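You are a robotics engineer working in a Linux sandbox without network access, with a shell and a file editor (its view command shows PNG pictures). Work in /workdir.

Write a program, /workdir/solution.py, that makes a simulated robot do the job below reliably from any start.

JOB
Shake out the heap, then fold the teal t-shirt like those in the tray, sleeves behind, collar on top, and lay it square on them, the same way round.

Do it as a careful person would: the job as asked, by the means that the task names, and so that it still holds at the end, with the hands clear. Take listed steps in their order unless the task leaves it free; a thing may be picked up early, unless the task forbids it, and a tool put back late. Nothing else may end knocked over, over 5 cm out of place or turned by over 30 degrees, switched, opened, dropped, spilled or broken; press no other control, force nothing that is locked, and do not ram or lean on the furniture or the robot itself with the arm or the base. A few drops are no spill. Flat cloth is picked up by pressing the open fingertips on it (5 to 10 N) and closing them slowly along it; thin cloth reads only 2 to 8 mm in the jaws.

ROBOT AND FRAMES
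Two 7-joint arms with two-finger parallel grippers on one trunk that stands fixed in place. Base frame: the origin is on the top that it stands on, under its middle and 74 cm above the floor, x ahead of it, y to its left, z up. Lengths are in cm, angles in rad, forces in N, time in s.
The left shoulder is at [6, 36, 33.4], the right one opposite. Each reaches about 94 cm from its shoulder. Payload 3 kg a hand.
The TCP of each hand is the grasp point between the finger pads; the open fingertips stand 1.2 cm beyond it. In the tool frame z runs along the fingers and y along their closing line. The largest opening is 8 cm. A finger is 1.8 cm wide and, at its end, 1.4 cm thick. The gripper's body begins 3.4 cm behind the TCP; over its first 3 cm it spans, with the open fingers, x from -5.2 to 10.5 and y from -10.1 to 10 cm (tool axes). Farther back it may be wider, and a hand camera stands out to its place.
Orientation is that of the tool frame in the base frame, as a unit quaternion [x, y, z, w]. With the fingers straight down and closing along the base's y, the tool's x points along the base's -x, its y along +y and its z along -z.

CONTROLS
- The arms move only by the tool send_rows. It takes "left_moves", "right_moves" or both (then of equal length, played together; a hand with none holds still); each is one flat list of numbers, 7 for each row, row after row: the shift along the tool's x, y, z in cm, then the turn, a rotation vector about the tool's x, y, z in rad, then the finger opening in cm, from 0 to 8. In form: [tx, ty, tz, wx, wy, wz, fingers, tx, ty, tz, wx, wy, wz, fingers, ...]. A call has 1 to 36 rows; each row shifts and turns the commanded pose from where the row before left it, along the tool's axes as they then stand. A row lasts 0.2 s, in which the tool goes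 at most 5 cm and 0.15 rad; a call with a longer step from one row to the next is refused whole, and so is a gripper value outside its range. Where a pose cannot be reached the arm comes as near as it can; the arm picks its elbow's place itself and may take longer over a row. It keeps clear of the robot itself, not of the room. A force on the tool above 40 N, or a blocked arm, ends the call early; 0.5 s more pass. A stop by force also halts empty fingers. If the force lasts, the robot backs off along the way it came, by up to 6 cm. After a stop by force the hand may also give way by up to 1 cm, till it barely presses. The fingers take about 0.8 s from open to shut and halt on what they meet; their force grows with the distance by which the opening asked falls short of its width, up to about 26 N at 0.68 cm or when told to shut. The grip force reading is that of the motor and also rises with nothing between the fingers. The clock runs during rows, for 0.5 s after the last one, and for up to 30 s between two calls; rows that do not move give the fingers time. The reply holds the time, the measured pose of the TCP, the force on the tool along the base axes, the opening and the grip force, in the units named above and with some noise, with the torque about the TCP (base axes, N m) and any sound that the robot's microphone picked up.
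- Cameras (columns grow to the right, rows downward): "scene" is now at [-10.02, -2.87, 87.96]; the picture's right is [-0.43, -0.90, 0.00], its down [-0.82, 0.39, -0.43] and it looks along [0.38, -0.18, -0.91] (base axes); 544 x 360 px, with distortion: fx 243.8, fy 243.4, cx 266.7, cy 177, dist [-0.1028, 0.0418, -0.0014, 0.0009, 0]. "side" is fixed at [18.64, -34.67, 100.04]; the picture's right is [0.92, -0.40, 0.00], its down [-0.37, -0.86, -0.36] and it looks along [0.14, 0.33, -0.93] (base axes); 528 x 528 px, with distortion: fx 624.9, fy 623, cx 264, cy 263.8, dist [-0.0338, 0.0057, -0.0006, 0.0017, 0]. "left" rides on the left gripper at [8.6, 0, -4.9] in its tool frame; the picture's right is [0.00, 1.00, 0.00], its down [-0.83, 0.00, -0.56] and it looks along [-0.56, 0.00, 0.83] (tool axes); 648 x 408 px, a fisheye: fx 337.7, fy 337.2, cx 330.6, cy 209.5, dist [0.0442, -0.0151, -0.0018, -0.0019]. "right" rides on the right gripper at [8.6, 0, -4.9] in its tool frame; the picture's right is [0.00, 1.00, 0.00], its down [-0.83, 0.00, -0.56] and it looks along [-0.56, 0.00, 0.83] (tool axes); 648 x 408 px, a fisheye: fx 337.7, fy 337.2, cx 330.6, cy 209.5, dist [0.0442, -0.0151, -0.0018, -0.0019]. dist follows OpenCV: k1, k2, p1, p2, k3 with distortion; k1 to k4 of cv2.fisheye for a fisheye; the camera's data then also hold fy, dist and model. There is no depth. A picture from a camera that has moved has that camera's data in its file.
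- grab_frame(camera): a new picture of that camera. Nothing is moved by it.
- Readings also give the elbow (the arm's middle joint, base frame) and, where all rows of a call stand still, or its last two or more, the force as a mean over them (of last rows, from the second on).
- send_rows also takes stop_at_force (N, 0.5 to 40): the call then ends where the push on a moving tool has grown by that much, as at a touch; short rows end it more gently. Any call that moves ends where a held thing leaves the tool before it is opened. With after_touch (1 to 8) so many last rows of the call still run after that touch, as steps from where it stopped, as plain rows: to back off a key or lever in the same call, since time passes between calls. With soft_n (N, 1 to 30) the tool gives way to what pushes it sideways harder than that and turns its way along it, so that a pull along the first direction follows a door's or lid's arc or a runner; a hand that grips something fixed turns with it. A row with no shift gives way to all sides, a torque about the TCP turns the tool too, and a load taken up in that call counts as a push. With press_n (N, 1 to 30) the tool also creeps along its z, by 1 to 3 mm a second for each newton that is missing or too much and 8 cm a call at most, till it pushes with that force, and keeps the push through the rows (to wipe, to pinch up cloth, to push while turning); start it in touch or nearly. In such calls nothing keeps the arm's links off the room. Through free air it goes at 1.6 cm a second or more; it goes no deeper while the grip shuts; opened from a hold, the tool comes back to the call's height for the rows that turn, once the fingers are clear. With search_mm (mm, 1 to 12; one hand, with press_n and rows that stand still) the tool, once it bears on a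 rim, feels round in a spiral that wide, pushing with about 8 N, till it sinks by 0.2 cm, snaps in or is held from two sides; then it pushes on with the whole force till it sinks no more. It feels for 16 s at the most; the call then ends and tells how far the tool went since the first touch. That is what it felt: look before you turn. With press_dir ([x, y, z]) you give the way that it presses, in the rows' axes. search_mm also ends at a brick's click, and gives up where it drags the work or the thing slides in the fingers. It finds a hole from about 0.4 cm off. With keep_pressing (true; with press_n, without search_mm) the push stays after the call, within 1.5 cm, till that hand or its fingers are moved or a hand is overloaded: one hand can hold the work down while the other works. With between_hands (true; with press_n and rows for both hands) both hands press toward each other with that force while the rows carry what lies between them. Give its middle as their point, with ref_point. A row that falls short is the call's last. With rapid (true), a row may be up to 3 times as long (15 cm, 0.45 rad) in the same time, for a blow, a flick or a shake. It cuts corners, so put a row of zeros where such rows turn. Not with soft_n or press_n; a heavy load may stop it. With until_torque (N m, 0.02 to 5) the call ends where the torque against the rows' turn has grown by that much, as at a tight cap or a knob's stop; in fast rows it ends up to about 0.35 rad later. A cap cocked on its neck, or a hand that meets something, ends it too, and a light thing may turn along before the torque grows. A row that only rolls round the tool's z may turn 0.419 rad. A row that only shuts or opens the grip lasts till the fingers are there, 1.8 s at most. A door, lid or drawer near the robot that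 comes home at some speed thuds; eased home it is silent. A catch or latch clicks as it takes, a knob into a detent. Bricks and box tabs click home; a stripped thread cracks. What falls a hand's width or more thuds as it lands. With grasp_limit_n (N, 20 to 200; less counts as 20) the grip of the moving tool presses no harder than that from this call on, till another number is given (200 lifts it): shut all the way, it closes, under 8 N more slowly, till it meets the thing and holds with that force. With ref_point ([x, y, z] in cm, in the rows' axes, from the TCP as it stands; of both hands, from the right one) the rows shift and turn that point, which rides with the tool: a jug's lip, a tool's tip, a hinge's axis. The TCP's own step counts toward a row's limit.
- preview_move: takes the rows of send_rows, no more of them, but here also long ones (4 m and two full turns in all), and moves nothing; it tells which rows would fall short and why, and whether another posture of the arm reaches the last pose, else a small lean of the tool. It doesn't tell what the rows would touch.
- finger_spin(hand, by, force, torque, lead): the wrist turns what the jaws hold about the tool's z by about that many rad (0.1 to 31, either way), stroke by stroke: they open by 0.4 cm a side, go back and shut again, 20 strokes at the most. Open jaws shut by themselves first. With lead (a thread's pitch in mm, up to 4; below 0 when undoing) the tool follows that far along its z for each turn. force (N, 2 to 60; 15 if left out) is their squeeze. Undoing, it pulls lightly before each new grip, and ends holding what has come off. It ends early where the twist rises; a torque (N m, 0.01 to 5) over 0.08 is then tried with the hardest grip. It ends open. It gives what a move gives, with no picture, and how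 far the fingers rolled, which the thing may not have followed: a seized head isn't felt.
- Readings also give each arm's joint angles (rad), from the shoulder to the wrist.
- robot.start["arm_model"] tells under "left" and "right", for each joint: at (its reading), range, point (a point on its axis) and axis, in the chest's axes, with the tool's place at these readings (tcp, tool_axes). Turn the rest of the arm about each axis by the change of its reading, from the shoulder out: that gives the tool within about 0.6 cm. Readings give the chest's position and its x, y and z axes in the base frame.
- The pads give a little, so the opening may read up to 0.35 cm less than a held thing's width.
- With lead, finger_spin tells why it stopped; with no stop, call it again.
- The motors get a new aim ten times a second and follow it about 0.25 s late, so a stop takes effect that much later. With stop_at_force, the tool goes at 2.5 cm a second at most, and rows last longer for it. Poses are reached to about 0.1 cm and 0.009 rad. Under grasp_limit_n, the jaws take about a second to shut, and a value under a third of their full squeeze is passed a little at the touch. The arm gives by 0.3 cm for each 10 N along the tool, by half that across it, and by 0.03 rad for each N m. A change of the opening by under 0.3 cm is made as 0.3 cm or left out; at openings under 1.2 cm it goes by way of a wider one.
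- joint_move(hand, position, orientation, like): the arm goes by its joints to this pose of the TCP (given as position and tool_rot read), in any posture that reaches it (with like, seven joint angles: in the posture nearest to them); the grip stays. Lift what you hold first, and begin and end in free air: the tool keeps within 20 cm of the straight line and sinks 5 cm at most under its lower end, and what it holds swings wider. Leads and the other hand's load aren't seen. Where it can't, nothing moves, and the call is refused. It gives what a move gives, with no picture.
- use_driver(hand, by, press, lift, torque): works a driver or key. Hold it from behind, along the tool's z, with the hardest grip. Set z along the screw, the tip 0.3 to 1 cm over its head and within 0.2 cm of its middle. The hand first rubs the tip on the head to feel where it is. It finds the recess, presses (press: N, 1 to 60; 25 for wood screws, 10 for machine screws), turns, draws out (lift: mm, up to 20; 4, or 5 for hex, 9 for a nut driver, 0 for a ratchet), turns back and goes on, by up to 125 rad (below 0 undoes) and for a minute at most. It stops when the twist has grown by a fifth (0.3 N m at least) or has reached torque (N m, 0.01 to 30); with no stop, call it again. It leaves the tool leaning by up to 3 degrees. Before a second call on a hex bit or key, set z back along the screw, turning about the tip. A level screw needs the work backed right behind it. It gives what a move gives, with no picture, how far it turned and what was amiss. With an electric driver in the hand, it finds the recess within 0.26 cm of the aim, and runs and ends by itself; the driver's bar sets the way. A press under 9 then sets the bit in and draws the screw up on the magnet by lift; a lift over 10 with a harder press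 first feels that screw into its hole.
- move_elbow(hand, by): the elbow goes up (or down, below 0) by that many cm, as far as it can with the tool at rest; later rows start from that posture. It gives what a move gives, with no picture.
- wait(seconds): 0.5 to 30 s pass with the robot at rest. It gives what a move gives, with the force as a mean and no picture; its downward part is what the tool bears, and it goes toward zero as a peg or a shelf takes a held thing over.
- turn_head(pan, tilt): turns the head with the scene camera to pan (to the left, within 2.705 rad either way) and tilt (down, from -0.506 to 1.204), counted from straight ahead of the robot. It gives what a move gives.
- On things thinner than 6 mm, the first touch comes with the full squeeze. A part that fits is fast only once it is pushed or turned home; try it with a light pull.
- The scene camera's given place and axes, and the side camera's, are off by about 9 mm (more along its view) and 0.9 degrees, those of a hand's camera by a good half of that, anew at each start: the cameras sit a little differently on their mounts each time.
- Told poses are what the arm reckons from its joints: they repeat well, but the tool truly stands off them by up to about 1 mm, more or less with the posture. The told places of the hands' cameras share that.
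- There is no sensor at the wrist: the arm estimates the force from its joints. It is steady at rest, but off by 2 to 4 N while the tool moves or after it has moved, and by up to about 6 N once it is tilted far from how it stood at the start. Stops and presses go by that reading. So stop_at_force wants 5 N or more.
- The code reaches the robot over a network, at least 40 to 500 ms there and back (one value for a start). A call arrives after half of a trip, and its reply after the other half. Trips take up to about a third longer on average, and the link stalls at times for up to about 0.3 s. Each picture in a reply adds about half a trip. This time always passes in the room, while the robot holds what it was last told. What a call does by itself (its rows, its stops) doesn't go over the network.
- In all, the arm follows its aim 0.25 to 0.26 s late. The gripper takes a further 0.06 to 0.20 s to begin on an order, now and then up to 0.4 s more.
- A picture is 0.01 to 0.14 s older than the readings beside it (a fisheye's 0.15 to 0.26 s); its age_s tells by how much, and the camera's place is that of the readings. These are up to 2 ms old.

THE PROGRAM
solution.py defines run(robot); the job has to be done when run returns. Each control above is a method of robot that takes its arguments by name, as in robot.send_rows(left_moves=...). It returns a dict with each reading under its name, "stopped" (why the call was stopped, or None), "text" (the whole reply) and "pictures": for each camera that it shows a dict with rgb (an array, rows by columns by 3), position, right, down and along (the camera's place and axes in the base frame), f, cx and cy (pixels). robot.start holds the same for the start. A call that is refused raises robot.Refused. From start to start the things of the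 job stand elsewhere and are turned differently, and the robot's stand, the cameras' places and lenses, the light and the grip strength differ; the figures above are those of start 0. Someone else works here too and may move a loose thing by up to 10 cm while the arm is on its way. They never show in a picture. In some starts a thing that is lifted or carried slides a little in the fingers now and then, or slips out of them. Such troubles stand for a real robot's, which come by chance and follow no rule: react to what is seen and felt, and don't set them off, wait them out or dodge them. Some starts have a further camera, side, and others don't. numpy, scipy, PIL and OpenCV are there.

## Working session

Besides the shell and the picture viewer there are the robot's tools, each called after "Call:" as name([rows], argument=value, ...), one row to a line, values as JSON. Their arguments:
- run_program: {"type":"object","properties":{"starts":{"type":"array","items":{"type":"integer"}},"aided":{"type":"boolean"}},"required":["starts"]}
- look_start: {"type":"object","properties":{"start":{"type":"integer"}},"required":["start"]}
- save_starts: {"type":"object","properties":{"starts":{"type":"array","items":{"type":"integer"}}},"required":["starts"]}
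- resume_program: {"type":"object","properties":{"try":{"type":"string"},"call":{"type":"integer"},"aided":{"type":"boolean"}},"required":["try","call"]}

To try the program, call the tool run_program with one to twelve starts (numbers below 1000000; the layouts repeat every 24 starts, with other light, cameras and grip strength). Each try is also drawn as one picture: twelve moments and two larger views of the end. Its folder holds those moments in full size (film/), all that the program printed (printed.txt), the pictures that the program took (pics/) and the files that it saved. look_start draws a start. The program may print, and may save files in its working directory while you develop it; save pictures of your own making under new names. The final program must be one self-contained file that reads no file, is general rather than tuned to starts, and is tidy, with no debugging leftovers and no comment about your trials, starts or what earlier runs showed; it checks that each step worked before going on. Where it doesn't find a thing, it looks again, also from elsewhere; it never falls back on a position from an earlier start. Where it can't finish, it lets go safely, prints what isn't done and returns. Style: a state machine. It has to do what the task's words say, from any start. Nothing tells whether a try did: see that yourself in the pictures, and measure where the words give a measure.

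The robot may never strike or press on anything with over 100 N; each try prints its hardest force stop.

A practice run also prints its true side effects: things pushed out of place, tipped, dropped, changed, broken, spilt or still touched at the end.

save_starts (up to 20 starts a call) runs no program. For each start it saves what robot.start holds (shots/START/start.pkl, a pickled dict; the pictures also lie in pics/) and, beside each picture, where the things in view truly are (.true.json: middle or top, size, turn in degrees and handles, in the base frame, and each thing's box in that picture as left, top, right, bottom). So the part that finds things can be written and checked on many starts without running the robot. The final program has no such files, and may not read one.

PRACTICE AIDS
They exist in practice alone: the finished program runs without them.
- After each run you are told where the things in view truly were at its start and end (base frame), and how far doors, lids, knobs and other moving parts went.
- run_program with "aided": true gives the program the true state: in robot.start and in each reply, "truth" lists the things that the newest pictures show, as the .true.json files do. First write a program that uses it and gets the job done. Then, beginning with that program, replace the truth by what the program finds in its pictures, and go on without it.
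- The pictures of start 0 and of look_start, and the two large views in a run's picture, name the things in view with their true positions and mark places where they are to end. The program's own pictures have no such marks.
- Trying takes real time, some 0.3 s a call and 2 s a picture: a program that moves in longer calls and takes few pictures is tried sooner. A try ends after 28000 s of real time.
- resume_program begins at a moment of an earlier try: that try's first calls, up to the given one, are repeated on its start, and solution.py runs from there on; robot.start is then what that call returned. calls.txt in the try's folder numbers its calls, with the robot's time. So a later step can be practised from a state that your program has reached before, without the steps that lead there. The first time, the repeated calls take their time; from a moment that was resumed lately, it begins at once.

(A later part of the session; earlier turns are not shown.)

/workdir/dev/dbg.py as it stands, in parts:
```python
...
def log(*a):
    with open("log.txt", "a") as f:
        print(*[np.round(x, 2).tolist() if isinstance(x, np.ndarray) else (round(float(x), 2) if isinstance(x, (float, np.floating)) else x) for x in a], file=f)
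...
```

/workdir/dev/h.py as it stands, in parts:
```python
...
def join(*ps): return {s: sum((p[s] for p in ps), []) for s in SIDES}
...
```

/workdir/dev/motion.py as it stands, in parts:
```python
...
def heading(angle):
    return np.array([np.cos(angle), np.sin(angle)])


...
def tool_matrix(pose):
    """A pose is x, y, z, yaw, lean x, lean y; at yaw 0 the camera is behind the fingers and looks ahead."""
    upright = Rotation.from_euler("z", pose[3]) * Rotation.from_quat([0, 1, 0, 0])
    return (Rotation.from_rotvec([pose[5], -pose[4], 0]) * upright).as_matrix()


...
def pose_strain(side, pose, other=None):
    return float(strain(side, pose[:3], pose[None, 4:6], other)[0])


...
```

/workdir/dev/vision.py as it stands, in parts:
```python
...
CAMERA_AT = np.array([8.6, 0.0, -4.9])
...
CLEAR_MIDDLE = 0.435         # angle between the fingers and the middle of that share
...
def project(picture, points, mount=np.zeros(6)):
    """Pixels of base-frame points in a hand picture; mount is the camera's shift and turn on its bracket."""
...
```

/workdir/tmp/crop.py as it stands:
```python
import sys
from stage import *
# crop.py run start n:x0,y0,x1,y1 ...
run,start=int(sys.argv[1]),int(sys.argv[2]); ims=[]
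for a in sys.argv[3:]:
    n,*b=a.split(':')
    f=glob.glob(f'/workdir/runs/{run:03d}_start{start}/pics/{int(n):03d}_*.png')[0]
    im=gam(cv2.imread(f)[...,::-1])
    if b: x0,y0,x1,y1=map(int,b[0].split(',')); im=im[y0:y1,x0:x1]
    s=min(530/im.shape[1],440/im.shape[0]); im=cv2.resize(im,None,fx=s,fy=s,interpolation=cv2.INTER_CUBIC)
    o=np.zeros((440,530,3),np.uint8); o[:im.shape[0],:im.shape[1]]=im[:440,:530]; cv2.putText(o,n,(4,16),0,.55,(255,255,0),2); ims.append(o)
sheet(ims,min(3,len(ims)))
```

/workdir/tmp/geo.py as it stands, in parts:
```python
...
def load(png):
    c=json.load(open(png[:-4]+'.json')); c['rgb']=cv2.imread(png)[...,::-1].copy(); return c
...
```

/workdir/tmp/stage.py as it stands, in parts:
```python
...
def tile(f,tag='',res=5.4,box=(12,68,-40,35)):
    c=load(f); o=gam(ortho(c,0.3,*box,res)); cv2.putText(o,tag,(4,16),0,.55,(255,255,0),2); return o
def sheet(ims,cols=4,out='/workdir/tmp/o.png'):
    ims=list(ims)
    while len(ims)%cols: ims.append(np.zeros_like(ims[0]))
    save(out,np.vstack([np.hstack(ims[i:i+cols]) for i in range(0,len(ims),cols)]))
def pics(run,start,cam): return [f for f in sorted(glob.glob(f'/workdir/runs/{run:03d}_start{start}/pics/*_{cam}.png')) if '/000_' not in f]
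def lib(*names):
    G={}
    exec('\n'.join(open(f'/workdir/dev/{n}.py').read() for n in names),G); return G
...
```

```bash
cd /workdir && cat > tmp/insp.py <<'E'
import sys,re
from stage import *
# insp.py RUN starts... : top views taken from high up, one row per start
run=int(sys.argv[1]); starts=[a for a in sys.argv[2:] if '=' not in a]; opt=dict(a.split('=') for a in sys.argv[2:] if '=' in a)
n=int(opt.get('n',6)); res=float(opt.get('res',4.0)); skip=int(opt.get('skip',0))
rows=[]
for s in starts:
    ims=[]
    for f in pics(run,s,'left'):
        c=load(f)
        if c['position'][2]>50 and c['position'][0]>39 and c['position'][1]<10:
            ims.append(tile(f,f"{s}:{f.split('/')[-1][:3]}",res,(12,70,-36,30)))
    ims=ims[skip:skip+n]
    while len(ims)<n: ims.append(np.zeros((int(58*res),int(66*res),3),np.uint8))
    rows+=ims
sheet(rows,int(opt.get('c',n)))
E
cat > tmp/lg.py <<'E'
import sys,re,glob
run=int(sys.argv[1])
for s in sys.argv[2:]:
    print('==',s)
    out=[]
    for l in open(f'/workdir/runs/{run:03d}_start{s}/log.txt'):
        l=l.strip()
        if l.startswith('[STATE'):
            m=re.match(r'\[STATE (\w+)\] t=(\S+)',l)
            if m.group(1) not in('inspect','spread'): out.append(f'\n {m.group(2)} {m.group(1)}')
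        elif l.startswith('[pinched'): out.append('gap'+'/'.join(re.findall(r'gap=(\S+)',l)))
        elif l.startswith('[up') or l.startswith('[taut'):
            y=[float(x) for x in re.findall(r'[LR] \[[^,]+, ([^,]+),',l)]; out.append(f'{l[1:3]}{y[0]-y[1]:.1f}')
        elif l.startswith('inspect'): out.append('| '+re.sub(r'(\d\.\d)\d(?=[,\]])',r'\1',l[8:]).replace(' cut False',''))
        elif l.startswith('SHORT') and 'as was asked' not in l: out.append('!!'+l[6:150])
        elif l.startswith('SETBACK'): out.append('!!'+l[:45])
        elif l.startswith('no route'): out.append('noroute')
        elif l.split(' ')[0] in('measure','pile','check','side','fix'): out.append('| '+l)
    print(' '.join(out))
E
cd tmp; python3 lg.py 21 2 5 6 8 9 10 11; python3 insp.py 21 0 1 2 3 5
```

```text
== 2

 0.0 survey | pile [47.42, 35.8] -4.73 [17.82, 21.91] 377.28 [2.97, -0.33] 
 20.1 shake_out gap0.43/7.99 gap0.41/0.36 up42.5 ta50.7 | area 925.2 hem [49.5, -4.3] 175.88 0.39 neck 0.91 26.12 0.71 motif 0.0 
 66.4 take_side gap0.25/0.23 up22.8 ta36.9 | area 1214.12 hem [34.3, -22.3] 80.54 0.72 neck 2.18 38.03 0.72 motif 0.0 
 101.5 take_hem gap0.59/0.36 up25.9 ta29.4 | area 1122.44 hem [19.0, -3.6] -5.03 0.65 neck 4.71 35.73 0.91 motif 0.0 
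 133.0 take_hem gap0.79/0.41 up26.5 ta29.5 | area 934.24 hem [18.6, -4.5] -0.58 0.52 neck -1.25 -0.83 0.77 motif 0.0 
 165.0 take_hem noroute !!SETBACK no place to pinch is within reach | area 933.32 hem [18.6, -4.4] -0.56 0.52 neck 0.07 -0.82 0.77 motif 0.0 
 167.5 take_corners gap0.74/0.25 up32.1 ta45.5 | area 673.2 hem [20.6, -8.3] -0.24 1.42 neck -3.99 15.97 0.66 motif 0.0
== 5

 0.0 survey | pile [41.61, 39.5] 3.18 [16.99, 20.61] 337.16 [2.58, 0.18] 
 26.4 shake_out gap0.59/8.0 gap0.39/0.31 up44.7 ta53.7 | area 793.44 hem [24.8, -1.1] -3.49 1.15 neck -20.06 4.97 0.69 motif 0.0 
 81.1 take_corners gap0.47/0.39 up40.1 ta41.0 | area 773.0 hem [44.9, -5.5] 179.35 0.57 neck -2.06 23.02 0.72 motif 0.0 
 114.0 take_side gap0.35/0.23 up20.3 ta31.4 | area 976.48 hem [22.6, -4.8] -3.34 0.79 neck 3.95 26.72 1.44 motif 0.0 
 157.6 take_hem gap0.51/0.55 up28.7 ta31.6 | area 934.12 hem [33.4, 12.9] -93.11 1.13 neck -0.1 -0.8 0.55 motif 0.0 
 192.6 take_corners gap0.62/0.31 !!None ['left hand out of reach, approached as far as the arm can: row 3 (row 3: the arm would meet the other arm; short by 0.4 cm and 0.0 rad)'] !!SETBACK a pose was out of reach | area 648.48 hem [28.4, -1.1] -0.16 1.47 neck 1.97 21.66 0.71 motif 8.92
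== 6

 0.0 survey | pile [47.35, 36.39] 5.33 [17.61, 21.9] 373.04 [2.92, 0.19] 
 26.1 shake_out gap0.55/8.0 gap0.55/0.31 up42.0 ta52.5 | area 906.28 hem [48.7, -1.3] -170.23 1.54 neck 15.78 26.36 0.62 motif 0.0 
 75.3 take_corners gap0.27/0.27 up43.1 ta51.8 | area 974.68 hem [45.5, -5.6] 176.27 0.48 neck -15.68 27.13 0.72 motif 0.0 
 106.2 take_side gap0.43/0.23 !!stopped in row 6 (left hand): the arm was blocked (upper arm on something outside); the commanded pose is now the measured one [] !!SETBACK stopped in row 6 (left hand): the arm !!stopped in row 3 (left hand): the arm was blocked (upper arm on something outside); the commanded pose is now the measured one [] | area 975.92 hem [45.0, -4.4] 171.7 0.26 neck -7.77 27.38 0.66 motif 0.0 
 129.8 take_side noroute noroute !!SETBACK no place to pinch is within reach | area 976.48 hem [45.1, -4.3] 172.13 0.26 neck -2.6 27.37 0.73 motif 0.0 
 133.4 take_side noroute noroute !!SETBACK no place to pinch is within reach | area 976.36 hem [45.1, -4.3] 171.95 0.25 neck -6.94 27.39 0.64 motif 0.0 
 137.0 take_side noroute noroute !!SETBACK no place to pinch is within reach
== 8

 0.0 survey | pile [43.79, 38.96] 1.23 [17.18, 20.85] 347.0 [2.75, 0.14] 
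 26.6 shake_out gap0.67/7.99 gap0.45/0.31 up42.2 ta43.4 | area 973.36 hem [45.4, -18.4] 109.94 1.06 neck -1.83 35.84 0.77 motif 0.0 
 79.0 take_corners gap0.5/0.4 up41.9 ta49.6 | area 942.68 hem [45.4, -2.2] -176.97 0.45 neck -12.86 26.7 0.66 motif 0.0 
 114.1 take_side noroute gap0.34/0.68 up23.3 ta34.9 | area 1177.36 hem [32.5, -24.8] 79.17 0.31 neck 2.3 35.36 0.57 motif 0.0 
 159.4 take_hem !!None ['left hand out of reach, approached as far as the arm can: row 10 (row 10: the arm would meet the other arm; short by 2.1 cm and 0.017 rad !!SETBACK a pose was out of reach | area 1176.6 hem [32.5, -24.7] 78.87 0.31 neck 2.19 35.34 0.59 motif 0.0 
 167.5 take_hem gap0.36/0.32 up27.0 ta30.5 | area 1204.48 hem [19.3, -4.0] -1.4 0.4 neck 1.16 36.12 0.75 motif 0.0 
 203.5 take_hem gap0.79/0.76 up27.5 ta31.5 | area 985.76 hem [17.9, -3.9] -3.54 0.42 neck -2.79 -0.81 0.7 motif 0.0
== 9

 0.0 survey | pile [41.66, 39.06] 10.1 [17.05, 20.68] 340.56 [2.59, 0.5] 
 22.6 shake_out gap0.62/7.99 gap0.59/0.49 up40.8 ta51.3 | area 726.48 hem [24.8, -4.6] -0.51 0.84 neck -5.45 20.7 0.7 motif 0.0 
 72.5 take_corners !!stopped in row 7 (left hand): the force on the tool passed its limit at 40 N (the readings are from after the stop); the commanded pose is now t !!SETBACK the pinch was stopped | area 728.84 hem [24.8, -4.6] -0.49 0.85 neck -14.98 12.47 1.05 motif 0.0 
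 87.8 shake_out gap0.43/7.97 gap0.43/0.27 up34.7 ta47.6 | area 795.56 hem [23.8, 0.1] -2.1 1.09 neck 18.31 5.23 0.75 motif 2.12 
 137.9 take_corners noroute !!stopped in row 15 (left hand): the force on the tool passed its limit at 42 N (the readings are from after the stop); the commanded pose is now  !!SETBACK stopped in row 15 (left hand): the fo | area 793.72 hem [23.8, 0.0] -2.4 1.08 neck 18.19 5.09 0.77 motif 2.12 
 149.7 shake_out gap0.38/7.99 !!None ['left hand out of reach, approached as far as the arm can: row 3 (row 3: the arm would meet the other arm; short by 0.6 cm and 0.017 rad)' !!SETBACK a pose was out of reach | area 368.76 hem [38.2, -4.7] 5.5 1.55 neck -5.13 11.35 0.69 motif 0.0 
 177.4 shake_out gap0.35/7.99 !!None ['left hand out of reach, approached as far as the arm can: row 4 (row 4: the arm would meet the other arm; short by 0.6 cm and 0.017 rad)' !!SETBACK a pose was out of reach
== 10

 0.0 survey | pile [44.35, 39.95] 7.13 [17.49, 21.26] 358.68 [2.73, 0.34] 
 22.2 shake_out gap0.7/8.0 gap0.66/0.7 up43.0 !!stopped in row 15 (left hand): the held thing left the tool; the commanded pose is now the measured one [] ta54.1 !!SETBACK the cloth is not in the fingers | area 317.88 hem [50.2, -1.3] -173.07 1.72 neck -4.55 10.84 1.05 motif 0.0 
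 70.3 shake_out gap0.55/8.0 !!SETBACK the shirt's end is not to be seen | area 420.2 hem [51.9, -0.1] 177.06 1.18 neck -3.55 13.67 0.97 motif 0.0 
 104.7 shake_out gap0.62/8.0 gap0.31/0.35 up31.9 ta40.4 | area 784.08 hem [25.0, -3.1] -3.57 1.1 neck -11.61 -0.56 0.75 motif 0.0 
 153.5 take_corners gap0.7/0.43 up22.7 ta32.9 | area 832.96 hem [20.2, -4.8] 3.35 0.55 neck 1.42 30.12 0.6 motif 19.88 
 186.8 take_side gap0.47/0.66 up31.0 ta39.1 | area 669.36 hem [20.4, -1.9] 0.07 0.86 neck 3.53 21.2 0.69 motif 0.0 
 218.5 take_corners gap0.9/0.39 up24.6 ta35.0 !!stopped in row 3 (left hand): the arm was blocked (upper arm on something outside); the commanded pose is now the measured one [] !!SETBACK stopped in row 3 (left hand): the arm !!stopped in row 1 (left hand): the arm was blocked (upper arm on something outside); the commanded pose is now the measured one [] | area 434.32 hem [32.9, -0.0] -156.07 1.56 neck -28.23 31.46 15.44 motif 0.0
== 11

 0.0 survey | pile [48.19, 33.39] -6.82 [17.51, 21.46] 362.24 [2.74, -0.39] 
 28.2 shake_out gap0.61/7.99 !!None ['left hand out of reach, approached as far as the arm can: row 3 (row 3: the arm would meet the other arm; short by 3.0 cm and 0.07 rad)'] !!SETBACK a pose was out of reach | area 421.0 hem [50.8, -9.1] 178.2 1.55 neck 10.56 10.99 1.72 motif 0.0 
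 56.5 shake_out gap0.71/7.99 !!None ['left hand out of reach, approached as far as the arm can: row 3 (row 3: the arm would meet the other arm; short by 3.0 cm and 0.07 rad)'] !!SETBACK a pose was out of reach | area 400.88 hem [48.7, -8.6] 171.48 1.86 neck 7.98 11.37 0.57 motif 0.0 
 83.2 shake_out gap0.71/7.99 !!None ['left hand out of reach, approached as far as the arm can: row 3 (row 3: the arm would meet the other arm; short by 3.0 cm and 0.07 rad)'] !!SETBACK a pose was out of reach | area 307.32 hem [35.3, -7.8] -4.95 2.92 neck -1.06 -0.93 0.89 motif 0.0 
 110.1 shake_out gap0.68/7.99 !!None ['left hand out of reach, approached as far as the arm can: row 4 (row 4: the arm would meet the other arm; short by 2.9 cm and 0.07 rad)'] !!SETBACK a pose was out of reach
```

View /workdir/tmp/o.png

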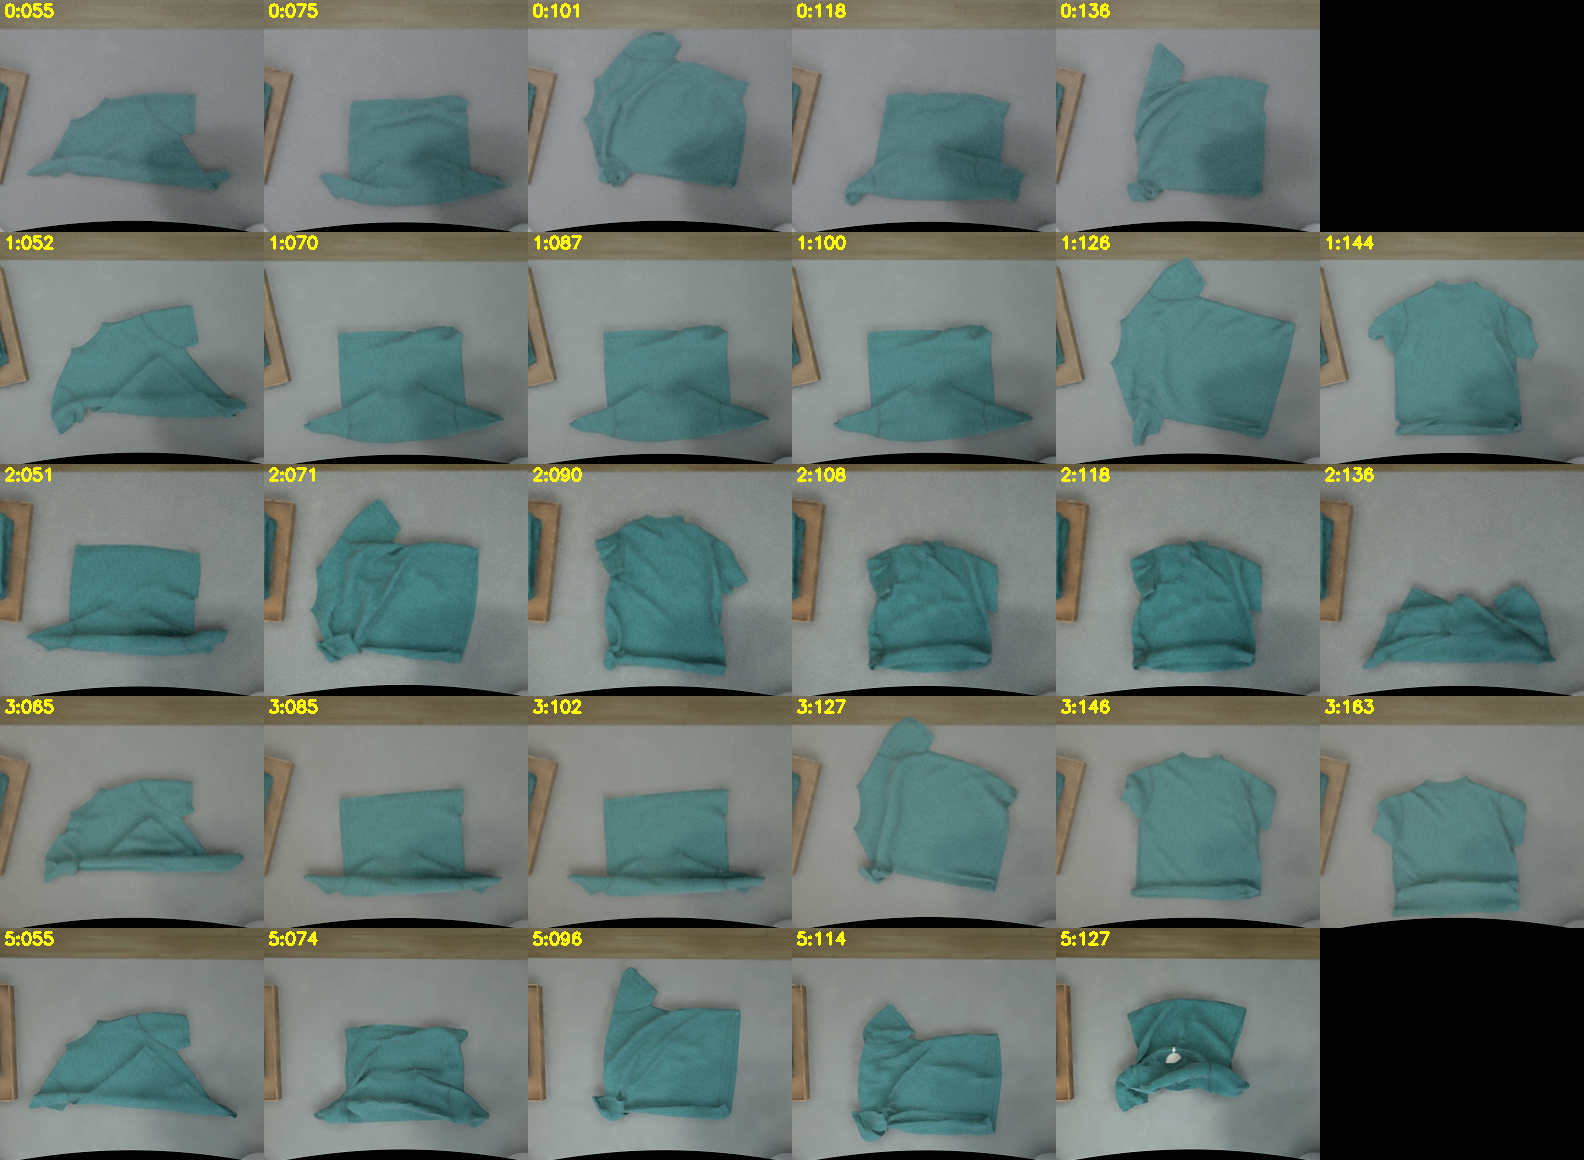

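```bash
cd /workdir/tmp && cat > t3.py <<'E'
from stage import *
G=lib('motion','vision','job','dbg')
for s in (0,5,2,4):
    for f in pics(21,s,'left')[:5]:
        c=load(f); v=G['TopView'](c,3.5,np.zeros(6))
        p=max(v.patches,key=lambda p:p.motif_area); a=G['angle_of'](p.motif.mean(0)-p.middle)
        for _ in range(3): m,a,w,l=G['box_of'](p,a)
        print(s,f[-12:],np.round(c['position'],1),round(c['f'],1),c.get('age_s'),np.round([*m,np.degrees(a),w,l,p.area,*p.motif.mean(0)],1),p.cut)
E
python3 t3.py; grep -h -o "'name': 'folded teal t-shirt', 'centre': [^}]*" ../runs/009_start{0,5,2,4}/log.txt | cut -c30-120; ls ../runs/021_start4/pics/*right.png ../runs/021_start10/pics/*right.png; grep -B4 -A2 "upper arm" ../runs/021_start10/log.txt | cut -c1-200 | head -12
```

```text
0 003_left.png [45. 36. 38.] 337.7 0.253 [ 41.5  39.  -12.9  17.1  20.6 338.1  43.9  38.6] False
0 007_left.png [41.4 39.1 37.9] 337.7 0.258 [ 41.2  39.2 -12.6  17.   20.8 340.2  43.8  38.6] False
0 012_left.png [45.8 43.  36. ] 337.7 0.245 [ 40.9  39.8 -12.   16.8  20.6 335.9  43.4  39.2] False
0 016_left.png [41.5 19.  37.9] 337.7 0.253 [ 41.3  38.3 -12.4  18.   20.5 354.   43.9  38.1] False
0 019_left.png [41.5 31.1 58. ] 337.7 0.258 [ 41.4  38.8 -12.9  17.3  21.  350.7  44.   38.3] False
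5 003_left.png [45.1 36.  37.7] 337.7 0.21 [ 41.6  39.5   3.2  17.   20.6 337.2  44.2  39.7] False
5 007_left.png [41.7 39.5 37.8] 337.7 0.208 [ 41.4  39.7   3.5  16.8  20.6 335.1  44.1  39.7] False
5 012_left.png [45.9 43.4 35.7] 337.7 0.192 [ 41.1  39.6   3.8  16.7  20.6 332.2  43.7  39.7] False
5 016_left.png [41.7 19.6 37.8] 337.7 0.194 [ 41.5  38.7   3.4  17.9  20.6 355.3  44.2  39.2] False
5 019_left.png [41.6 31.6 57.7] 337.7 0.216 [ 41.3  39.3   3.1  17.3  21.  352.2  44.1  39.6] False
2 003_left.png [44.9 36.  37.9] 337.7 0.186 [ 47.4  35.8  -4.7  17.8  21.9 377.3  50.4  35.5] False
2 006_left.png [47.3 35.7 38. ] 337.7 0.168 [ 47.4  35.8  -4.7  17.8  21.9 375.8  50.3  35.5] False
2 010_left.png [47.4 35.8 35.9] 337.7 0.193 [ 47.2  35.1  -4.2  17.8  21.8 374.3  50.   34.7] True
2 014_left.png [47.4 15.8 38. ] 337.7 0.195 [ 47.4  35.9  -4.8  19.   21.7 395.4  50.3  36. ] False
2 017_left.png [47.4 27.8 58. ] 337.7 0.17 [ 47.2  35.7  -4.6  17.9  21.8 375.9  50.1  35.6] False
, 'centre': [40.9, 39.8, 3.5], 'size': [18.9, 22.9, 2.1], 'yaw': 77.0, 'tilt': 0, 'foot_top
, 'centre': [39.9, 39.9, 1.4], 'size': [18.9, 22.9, 2.1], 'yaw': 75.0, 'tilt': 0, 'foot_top
, 'centre': [41.0, 39.7, 3.5], 'size': [18.9, 22.9, 2.1], 'yaw': 94.0, 'tilt': 0, 'foot_top
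, 'centre': [39.8, 39.1, 1.4], 'size': [18.9, 22.9, 2.1], 'yaw': 91.0, 'tilt': 0, 'foot_top
, 'centre': [47.0, 35.5, 3.5], 'size': [18.9, 22.9, 2.1], 'yaw': 85.0, 'tilt': 0, 'foot_top
, 'centre': [46.0, 35.7, 1.4], 'size': [18.9, 22.9, 2.1], 'yaw': 82.0, 'tilt': 0, 'foot_top
, 'centre': [50.2, 41.4, 3.5], 'size': [18.9, 22.9, 2.1], 'yaw': 91.0, 'tilt': 0, 'foot_top
, 'centre': [49.2, 41.0, 1.4], 'size': [18.9, 22.9, 2.1], 'yaw': 88.0, 'tilt': 0, 'foot_top
../runs/021_start10/pics/000_right.png
../runs/021_start10/pics/035_right.png
../runs/021_start10/pics/066_right.png
../runs/021_start10/pics/088_right.png
../runs/021_start4/pics/000_right.png
../runs/021_start4/pics/041_right.png
../runs/021_start4/pics/084_right.png
../runs/021_start4/pics/127_right.png
../runs/021_start4/pics/149_right.png
SHORT stopped in row 16 (right hand): the force on the tool changed by as much as was asked; the commanded pose now lies on the row's line, as far along as the tool got []
[taut] t=236.3 real=1457 L [49.97, 13.44, 48.91, -1.58, -0.01, -0.0] gap=0.47 F=[1.0, -2.7, -0.1] R [50.02, -21.61, 49.03, 1.57, 0.0, 0.0] gap=0.39 F=[0.1, 1.9, -0.6]
  TRUTH hang {'centre': [49.8, -3.9, 40.3], 'top_z': 51.0, 'own_corners': [[53.6, 0.0, 39.9], [51.7, 11.3, 50.8], [52.7, -11.6, 31.2], [46.4, -11.0, 20.4]], 'neck': [49.8, -21.6, 44.5], 'lies_open': 0
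[laid] t=244.7 real=1501 L [24.06, 12.49, 2.93, -1.57, 0.0, -0.0] gap=0.47 F=[1.7, -0.7, 3.2] R [23.94, -20.51, 2.98, 1.58, -0.24, -0.15] gap=0.39 F=[0.2, -0.4, 0.0]
SHORT stopped in row 3 (left hand): the arm was blocked (upper arm on something outside); the commanded pose is now the measured one []
SETBACK stopped in row 3 (left hand): the arm was blocked (upper arm on something outside); the commanded pose is now the measured one
SHORT stopped in row 1 (left hand): the arm was blocked (upper arm on something outside); the commanded pose is now the measured one []
[STATE inspect] t=250.2 real=1516 L [24.77, 10.92, 11.59, -1.56, -0.01, -0.0] gap=3.47 F=[1.0, 1.1, 0.2] R [25.24, -19.4, 21.83, 1.57, -0.25, -0.15] gap=3.47 F=[-1.2, -2.0, -0.6]
elbow left -10.2 [17.1, 20.61, 59.99]/workdir/tmp/t3.py:6: RuntimeWarning: Mean of empty slice.
  p=max(v.patches,key=lambda p:p.motif_area); a=G['angle_of'](p.motif.mean(0)-p.middle)
numpy/_core/_methods.py:136: RuntimeWarning: invalid value encountered in divide
  ret = um.true_divide(
Traceback (most recent call last):
  File "/workdir/tmp/t3.py", line 7, in <module>
    for _ in range(3): m,a,w,l=G['box_of'](p,a)
                               ~~~~~~~~~~~^^^^^
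  File "<string>", line 318, in box_of
TypeError: expected non-empty vector for x
```

```bash
cd /workdir/tmp && grep -h calibrate ../runs/021_start{0,1,2,3,4,5,6,7,8,9,10,11}/log.txt | cut -c1-150; python3 crop.py 21 4 127 149 41; cp o.png m0.png; python3 crop.py 21 10 66 88 35; python3 -c "
import cv2,numpy as np
cv2.imwrite('o.png',np.vstack([cv2.imread('m0.png')[:340],cv2.imread('o.png')[:340]]))"
```

```text
calibrate [0.13, -0.03, -0.04] [0.25, 0.35, -0.01] [43.71, 38.95, 2.67] [-0.17, 0.17, 0.03, 0.0, -0.05, 0.01, 0.37, -0.31]
calibrate [0.14, -0.3, -0.08] [-0.05, -0.02, -0.08] [47.24, 39.76, 3.43] [0.08, -0.15, 0.05, -0.05, 0.1, -0.19, -0.24, 0.41]
calibrate [0.01, -0.0, 0.0] [-0.32, -0.04, 0.05] [50.43, 35.43, 4.49] [0.02, -0.22, 0.04, -0.06, -0.07, 0.44]
calibrate [0.01, -0.29, -0.1] [0.03, -0.08, -0.05] [45.37, 37.81, 2.98] [0.02, -0.14, 0.03, -0.06, 0.11, -0.11, -0.2, 0.3]
calibrate [0.11, -0.06, -0.04] [0.0, 0.37, 0.44] [53.01, 41.29, 3.52] [-0.23, -0.39, 0.03, -0.0, -0.08, 0.35, 0.48, 0.07]
calibrate [0.03, -0.26, -0.11] [-0.01, 0.04, -0.29] [43.89, 39.79, 2.56] [-0.04, 0.08, 0.03, -0.05, 0.11, -0.38, -0.08, 0.32]
calibrate [-0.37, 0.28, 0.04] [-0.23, -0.21, -0.21] [50.64, 36.11, 4.18] [-0.1, 0.24, -0.09, 0.03, 0.0, -0.17, 0.08, 0.01]
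calibrate [0.0, 0.0, -0.01] [-0.02, 0.07, 0.01] [50.56, 34.81, 4.19] [-0.06, -0.01, -0.01, -0.01, 0.11, 0.03]
calibrate [0.3, -0.53, -0.14] [0.28, 0.31, 0.37] [45.83, 39.63, 3.16] [-0.1, -0.5, 0.1, -0.09, 0.03, 0.26, 0.14, 0.2]
calibrate [-0.19, -0.13, -0.08] [-0.03, -0.02, 0.09] [44.12, 39.44, 2.66] [-0.18, -0.17, -0.03, -0.04, 0.03, 0.04, 0.16, 0.2]
calibrate [0.33, -0.62, -0.14] [-0.03, 0.08, -0.18] [46.52, 40.65, 3.45] [0.12, -0.27, 0.11, -0.1, 0.16, -0.37, -0.36, 0.73]
calibrate [0.1, 0.08, -0.0] [0.02, 0.18, -0.02] [50.95, 33.17, 3.78] [-0.05, 0.1, 0.01, 0.02, -0.02, -0.02, 0.16, -0.11]
```

View /workdir/tmp/o.png

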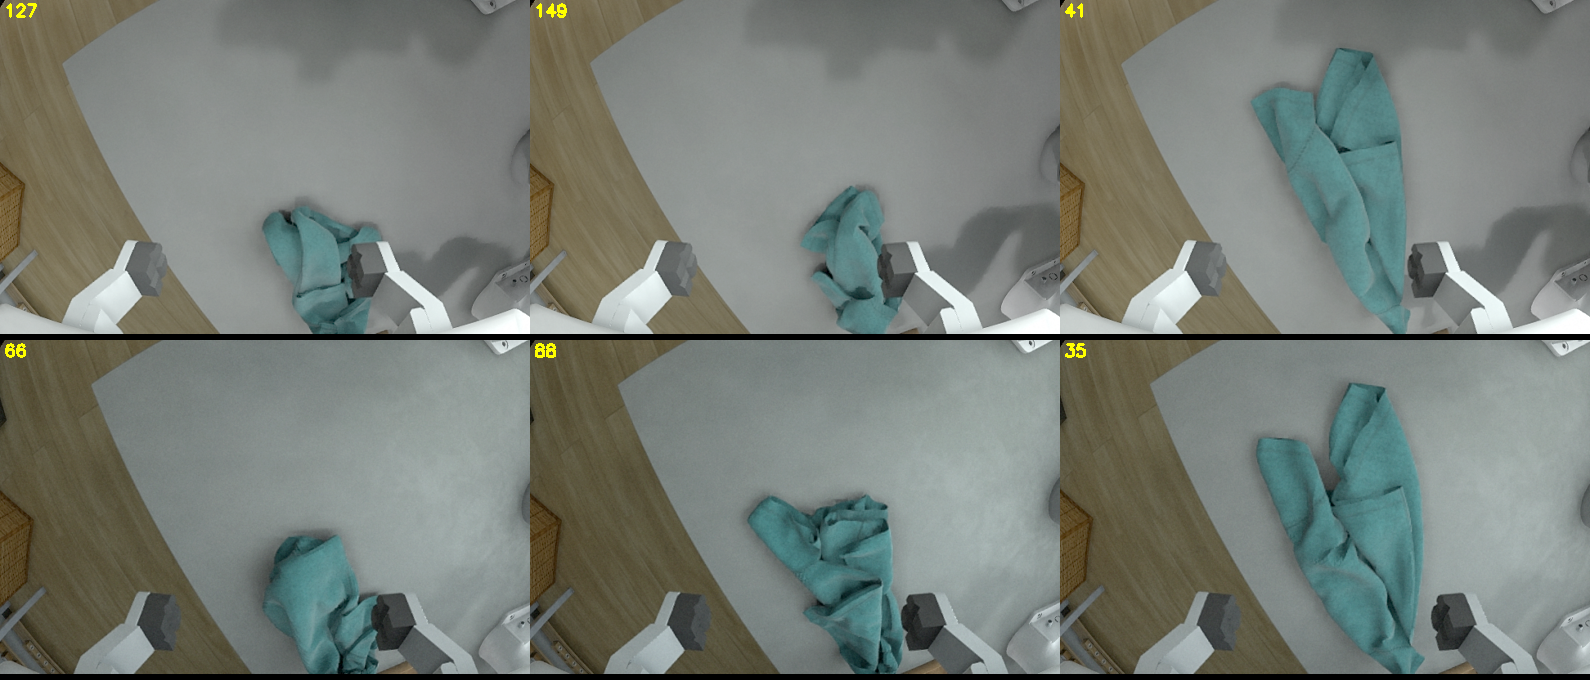

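```bash
cd /workdir/tmp && cat > t4.py <<'E'
from stage import *
G=lib('motion','vision','job'); globals().update({k:G[k] for k in G if not k.startswith('__')})
c0=load(pics(21,0,'left')[0])
def cam(pose):
    M=tool_matrix(pose); c=dict(c0); c['position']=pose[:3]+M@CAMERA_AT
    c['right']=M@[0,1,0]; c['down']=M@[-.83,0,-.56]; c['along']=M@[-.56,0,.83]; return c
def vp(target,height,yaw,slant):
    pose=np.array([0,0,0,yaw,*(heading(yaw)*(slant-CLEAR_MIDDLE))])
    pose[:3]=[*(np.asarray(target[:2])-heading(yaw)*height*np.tan(slant)),height]-tool_matrix(pose)@CAMERA_AT
    return pose
def test(views,m=np.array([45,38,3.5])):
    poses=[vp(m[:2]+s*heading(y+np.pi/2),h,y,sl) for s,h,y,sl in views]; cams=[cam(p) for p in poses]
    f=lambda p:np.ravel([project(c,p[6:],p[:6]) for c in cams])
    p0=np.array([0]*6+list(m)); J=np.array([(f(p0+e*1e-4)-f(p0))/1e-4 for e in np.eye(9)]).T
    H=J.T@J/0.4**2+np.diag(1/np.array([.3,.3,.7,.006,.006,.006,2,2,2])**2); C=np.linalg.inv(H)
    print(np.round(np.sqrt(np.diag(C))*[1,1,1,57,57,57,1,1,1],2),'strain',[round(pose_strain('left',p),1) for p in poses]); print('   ',np.round(poses,1).tolist(), np.round(f(p0)).tolist())
test([(0,38,0,0),(0,36,-2.4,.16),(-20,38,0,0),(-8,58,0,0)])
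test([(0,38,0,0),(-20,32,0,0),(-8,58,0,0),(15,28,-2.4,.7),(-15,28,-2.4,.7)])
test([(0,38,0,0),(-20,32,0,0),(-8,58,0,0),(15,26,1.4,.7),(-15,26,1.4,.7)])
test([(0,38,0,0),(-20,30,0,0),(-8,58,0,0),(0,24,1.5,.8),(0,24,-1.5,.8)])
test([(0,38,0,0),(-20,26,0,0),(-8,58,0,0),(-16,22,1.5,.8),(16,22,-1.5,.8)])
test([(0,38,0,0),(-22,26,0,0),(12,26,0,0),(-8,58,0,0),(-16,22,1.5,.8),(0,30,1.5,0)])
E
python3 t4.py
```

```text
[0.11 0.17 0.59 0.17 0.18 0.15 0.06 0.04 0.61] strain [0.0, 0.0, 0.0, 0.0]
    [[50.7, 38.0, 29.9, 0.0, -0.4, -0.0], [44.2, 37.2, 28.9, -2.4, 0.2, 0.2], [50.7, 18.0, 29.9, 0.0, -0.4, -0.0], [50.7, 30.0, 49.9, 0.0, -0.4, -0.0]] [331.0, 156.0, 331.0, 162.0, 511.0, 160.0, 380.0, 156.0]
[0.13 0.23 0.42 0.15 0.16 0.09 0.17 0.07 0.45] strain [0.0, 0.0, 0.0, 0.0, 0.0]
    [[50.7, 38.0, 29.9, 0.0, -0.4, -0.0], [50.7, 18.0, 23.9, 0.0, -0.4, -0.0], [50.7, 30.0, 49.9, 0.0, -0.4, -0.0], [65.5, 36.4, 25.5, -2.4, -0.2, -0.2], [45.2, 58.5, 25.5, -2.4, -0.2, -0.2]] [331.0, 156.0, 541.0, 162.0, 380.0, 156.0, 189.0, 180.0, 472.0, 180.0]
[0.19 0.21 0.37 0.15 0.17 0.09 0.14 0.17 0.39] strain [0.0, 0.0, 0.0, 9.3, 0.0]
    [[50.7, 38.0, 29.9, 0.0, -0.4, -0.0], [50.7, 18.0, 23.9, 0.0, -0.4, -0.0], [50.7, 30.0, 49.9, 0.0, -0.4, -0.0], [28.1, 28.4, 23.5, 1.4, 0.0, 0.3], [57.7, 23.3, 23.5, 1.4, 0.0, 0.3]] [331.0, 156.0, 541.0, 162.0, 380.0, 156.0, 179.0, 182.0, 482.0, 182.0]
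[0.1  0.11 0.11 0.14 0.16 0.15 0.03 0.03 0.08] strain [0.0, 0.0, 0.0, 0.0, 0.0]
    [[50.7, 38.0, 29.9, 0.0, -0.4, -0.0], [50.7, 18.0, 21.9, 0.0, -0.4, -0.0], [50.7, 30.0, 49.9, 0.0, -0.4, -0.0], [43.9, 23.1, 22.5, 1.5, 0.0, 0.4], [43.9, 52.9, 22.5, -1.5, 0.0, -0.4]] [331.0, 156.0, 553.0, 163.0, 380.0, 156.0, 331.0, 182.0, 331.0, 182.0]
[0.11 0.09 0.06 0.12 0.16 0.1  0.04 0.03 0.07] strain [0.0, 0.0, 0.0, 0.0, 0.0]
    [[50.7, 38.0, 29.9, 0.0, -0.4, -0.0], [50.7, 18.0, 17.9, 0.0, -0.4, -0.0], [50.7, 30.0, 49.9, 0.0, -0.4, -0.0], [60.0, 24.0, 20.5, 1.5, 0.0, 0.4], [60.0, 52.0, 20.5, -1.5, 0.0, -0.4]] [331.0, 156.0, 581.0, 165.0, 380.0, 156.0, 501.0, 187.0, 160.0, 187.0]
[0.09 0.06 0.08 0.11 0.15 0.07 0.03 0.03 0.07] strain [0.0, 0.0, 0.0, 0.0, 0.0, 0.0]
    [[50.7, 38.0, 29.9, 0.0, -0.4, -0.0], [50.7, 16.0, 17.9, 0.0, -0.4, -0.0], [50.7, 50.0, 17.9, 0.0, -0.4, -0.0], [50.7, 30.0, 49.9, 0.0, -0.4, -0.0], [60.0, 24.0, 20.5, 1.5, 0.0, 0.4], [45.4, 43.7, 21.9, 1.5, -0.0, -0.4]] [331.0, 156.0, 598.0, 166.0, 163.0, 160.0, 380.0, 156.0, 501.0, 187.0, 331.0, 156.0]
```

```bash
cd /workdir && ls runs/021_start6 runs/021_start6/film; grep -B3 -A3 "upper arm" runs/021_start6/log.txt | grep -v TRUTH | cut -c1-220; grep -n elbow runs/021_start6/log.txt runs/021_start10/log.txt | cut -c1-120
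```

```text
runs/021_start6:
calls.txt
film
film.png
log.txt
pics
printed.txt
solution.py

runs/021_start6/film:
00_0s.png
01_14s.png
02_26s.png
03_40s.png
04_52s.png
05_63s.png
06_75s.png
07_90s.png
08_99s.png
09_113s.png
10_128s.png
11_140s.png
[STATE take_side] t=106.2 real=662 L [46.77, -3.86, 52.21, 0.0, -0.4, -0.0] gap=8.0 F=[0.6, 0.6, 0.2] R [44.11, -48.09, 27.93, 0.6, -0.0, 0.0] gap=7.96 F=[-0.8, 0.5, 2.6]
[pinched] t=115.5 real=696 L [22.86, 20.29, 1.75, -0.48, -0.04, 0.02] gap=0.43 F=[-0.2, -1.8, 5.6] R [45.04, 8.81, 1.5, 2.66, -0.0, 0.0] gap=0.23 F=[-2.1, -0.4, 6.9]
[STATE spread] t=115.5 real=696 L [22.86, 20.29, 1.75, -0.48, -0.04, 0.02] gap=0.43 F=[-0.2, -1.8, 5.6] R [45.04, 8.81, 1.5, 2.66, -0.0, 0.0] gap=0.23 F=[-2.1, -0.4, 6.9]
SHORT stopped in row 6 (left hand): the arm was blocked (upper arm on something outside); the commanded pose is now the measured one []
SETBACK stopped in row 6 (left hand): the arm was blocked (upper arm on something outside); the commanded pose is now the measured one
SHORT stopped in row 3 (left hand): the arm was blocked (upper arm on something outside); the commanded pose is now the measured one []
[STATE inspect] t=124.1 real=735 L [23.61, 19.88, 8.43, -0.46, 0.26, 0.54] gap=4.02 F=[0.9, -0.3, 1.6] R [44.77, 8.92, 15.2, 2.66, -0.0, 0.0] gap=4.02 F=[-2.2, 0.2, 0.7]
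elbow left -7.27 [17.41, 21.48, 60.26]
runs/021_start6/log.txt:2:elbow right -9.07 [0.1, -41.39, 65.1]
runs/021_start6/log.txt:5:elbow right -7.07 [0.91, -38.09, 65.58]
runs/021_start6/log.txt:46:elbow left -7.27 [17.41, 21.48, 60.26]
runs/021_start10/log.txt:5:elbow left -7.34 [-8.3, 34.59, 62.7]
runs/021_start10/log.txt:23:elbow left 7.66 [21.6, 27.4, 60.8]
runs/021_start10/log.txt:57:elbow right 7.88 [3.6, -29.41, 65.31]
runs/021_start10/log.txt:84:elbow left -10.2 [17.1, 20.61, 59.99]
runs/021_start10/log.txt:85:elbow right 6.9 [3.09, -30.91, 65.49]
```

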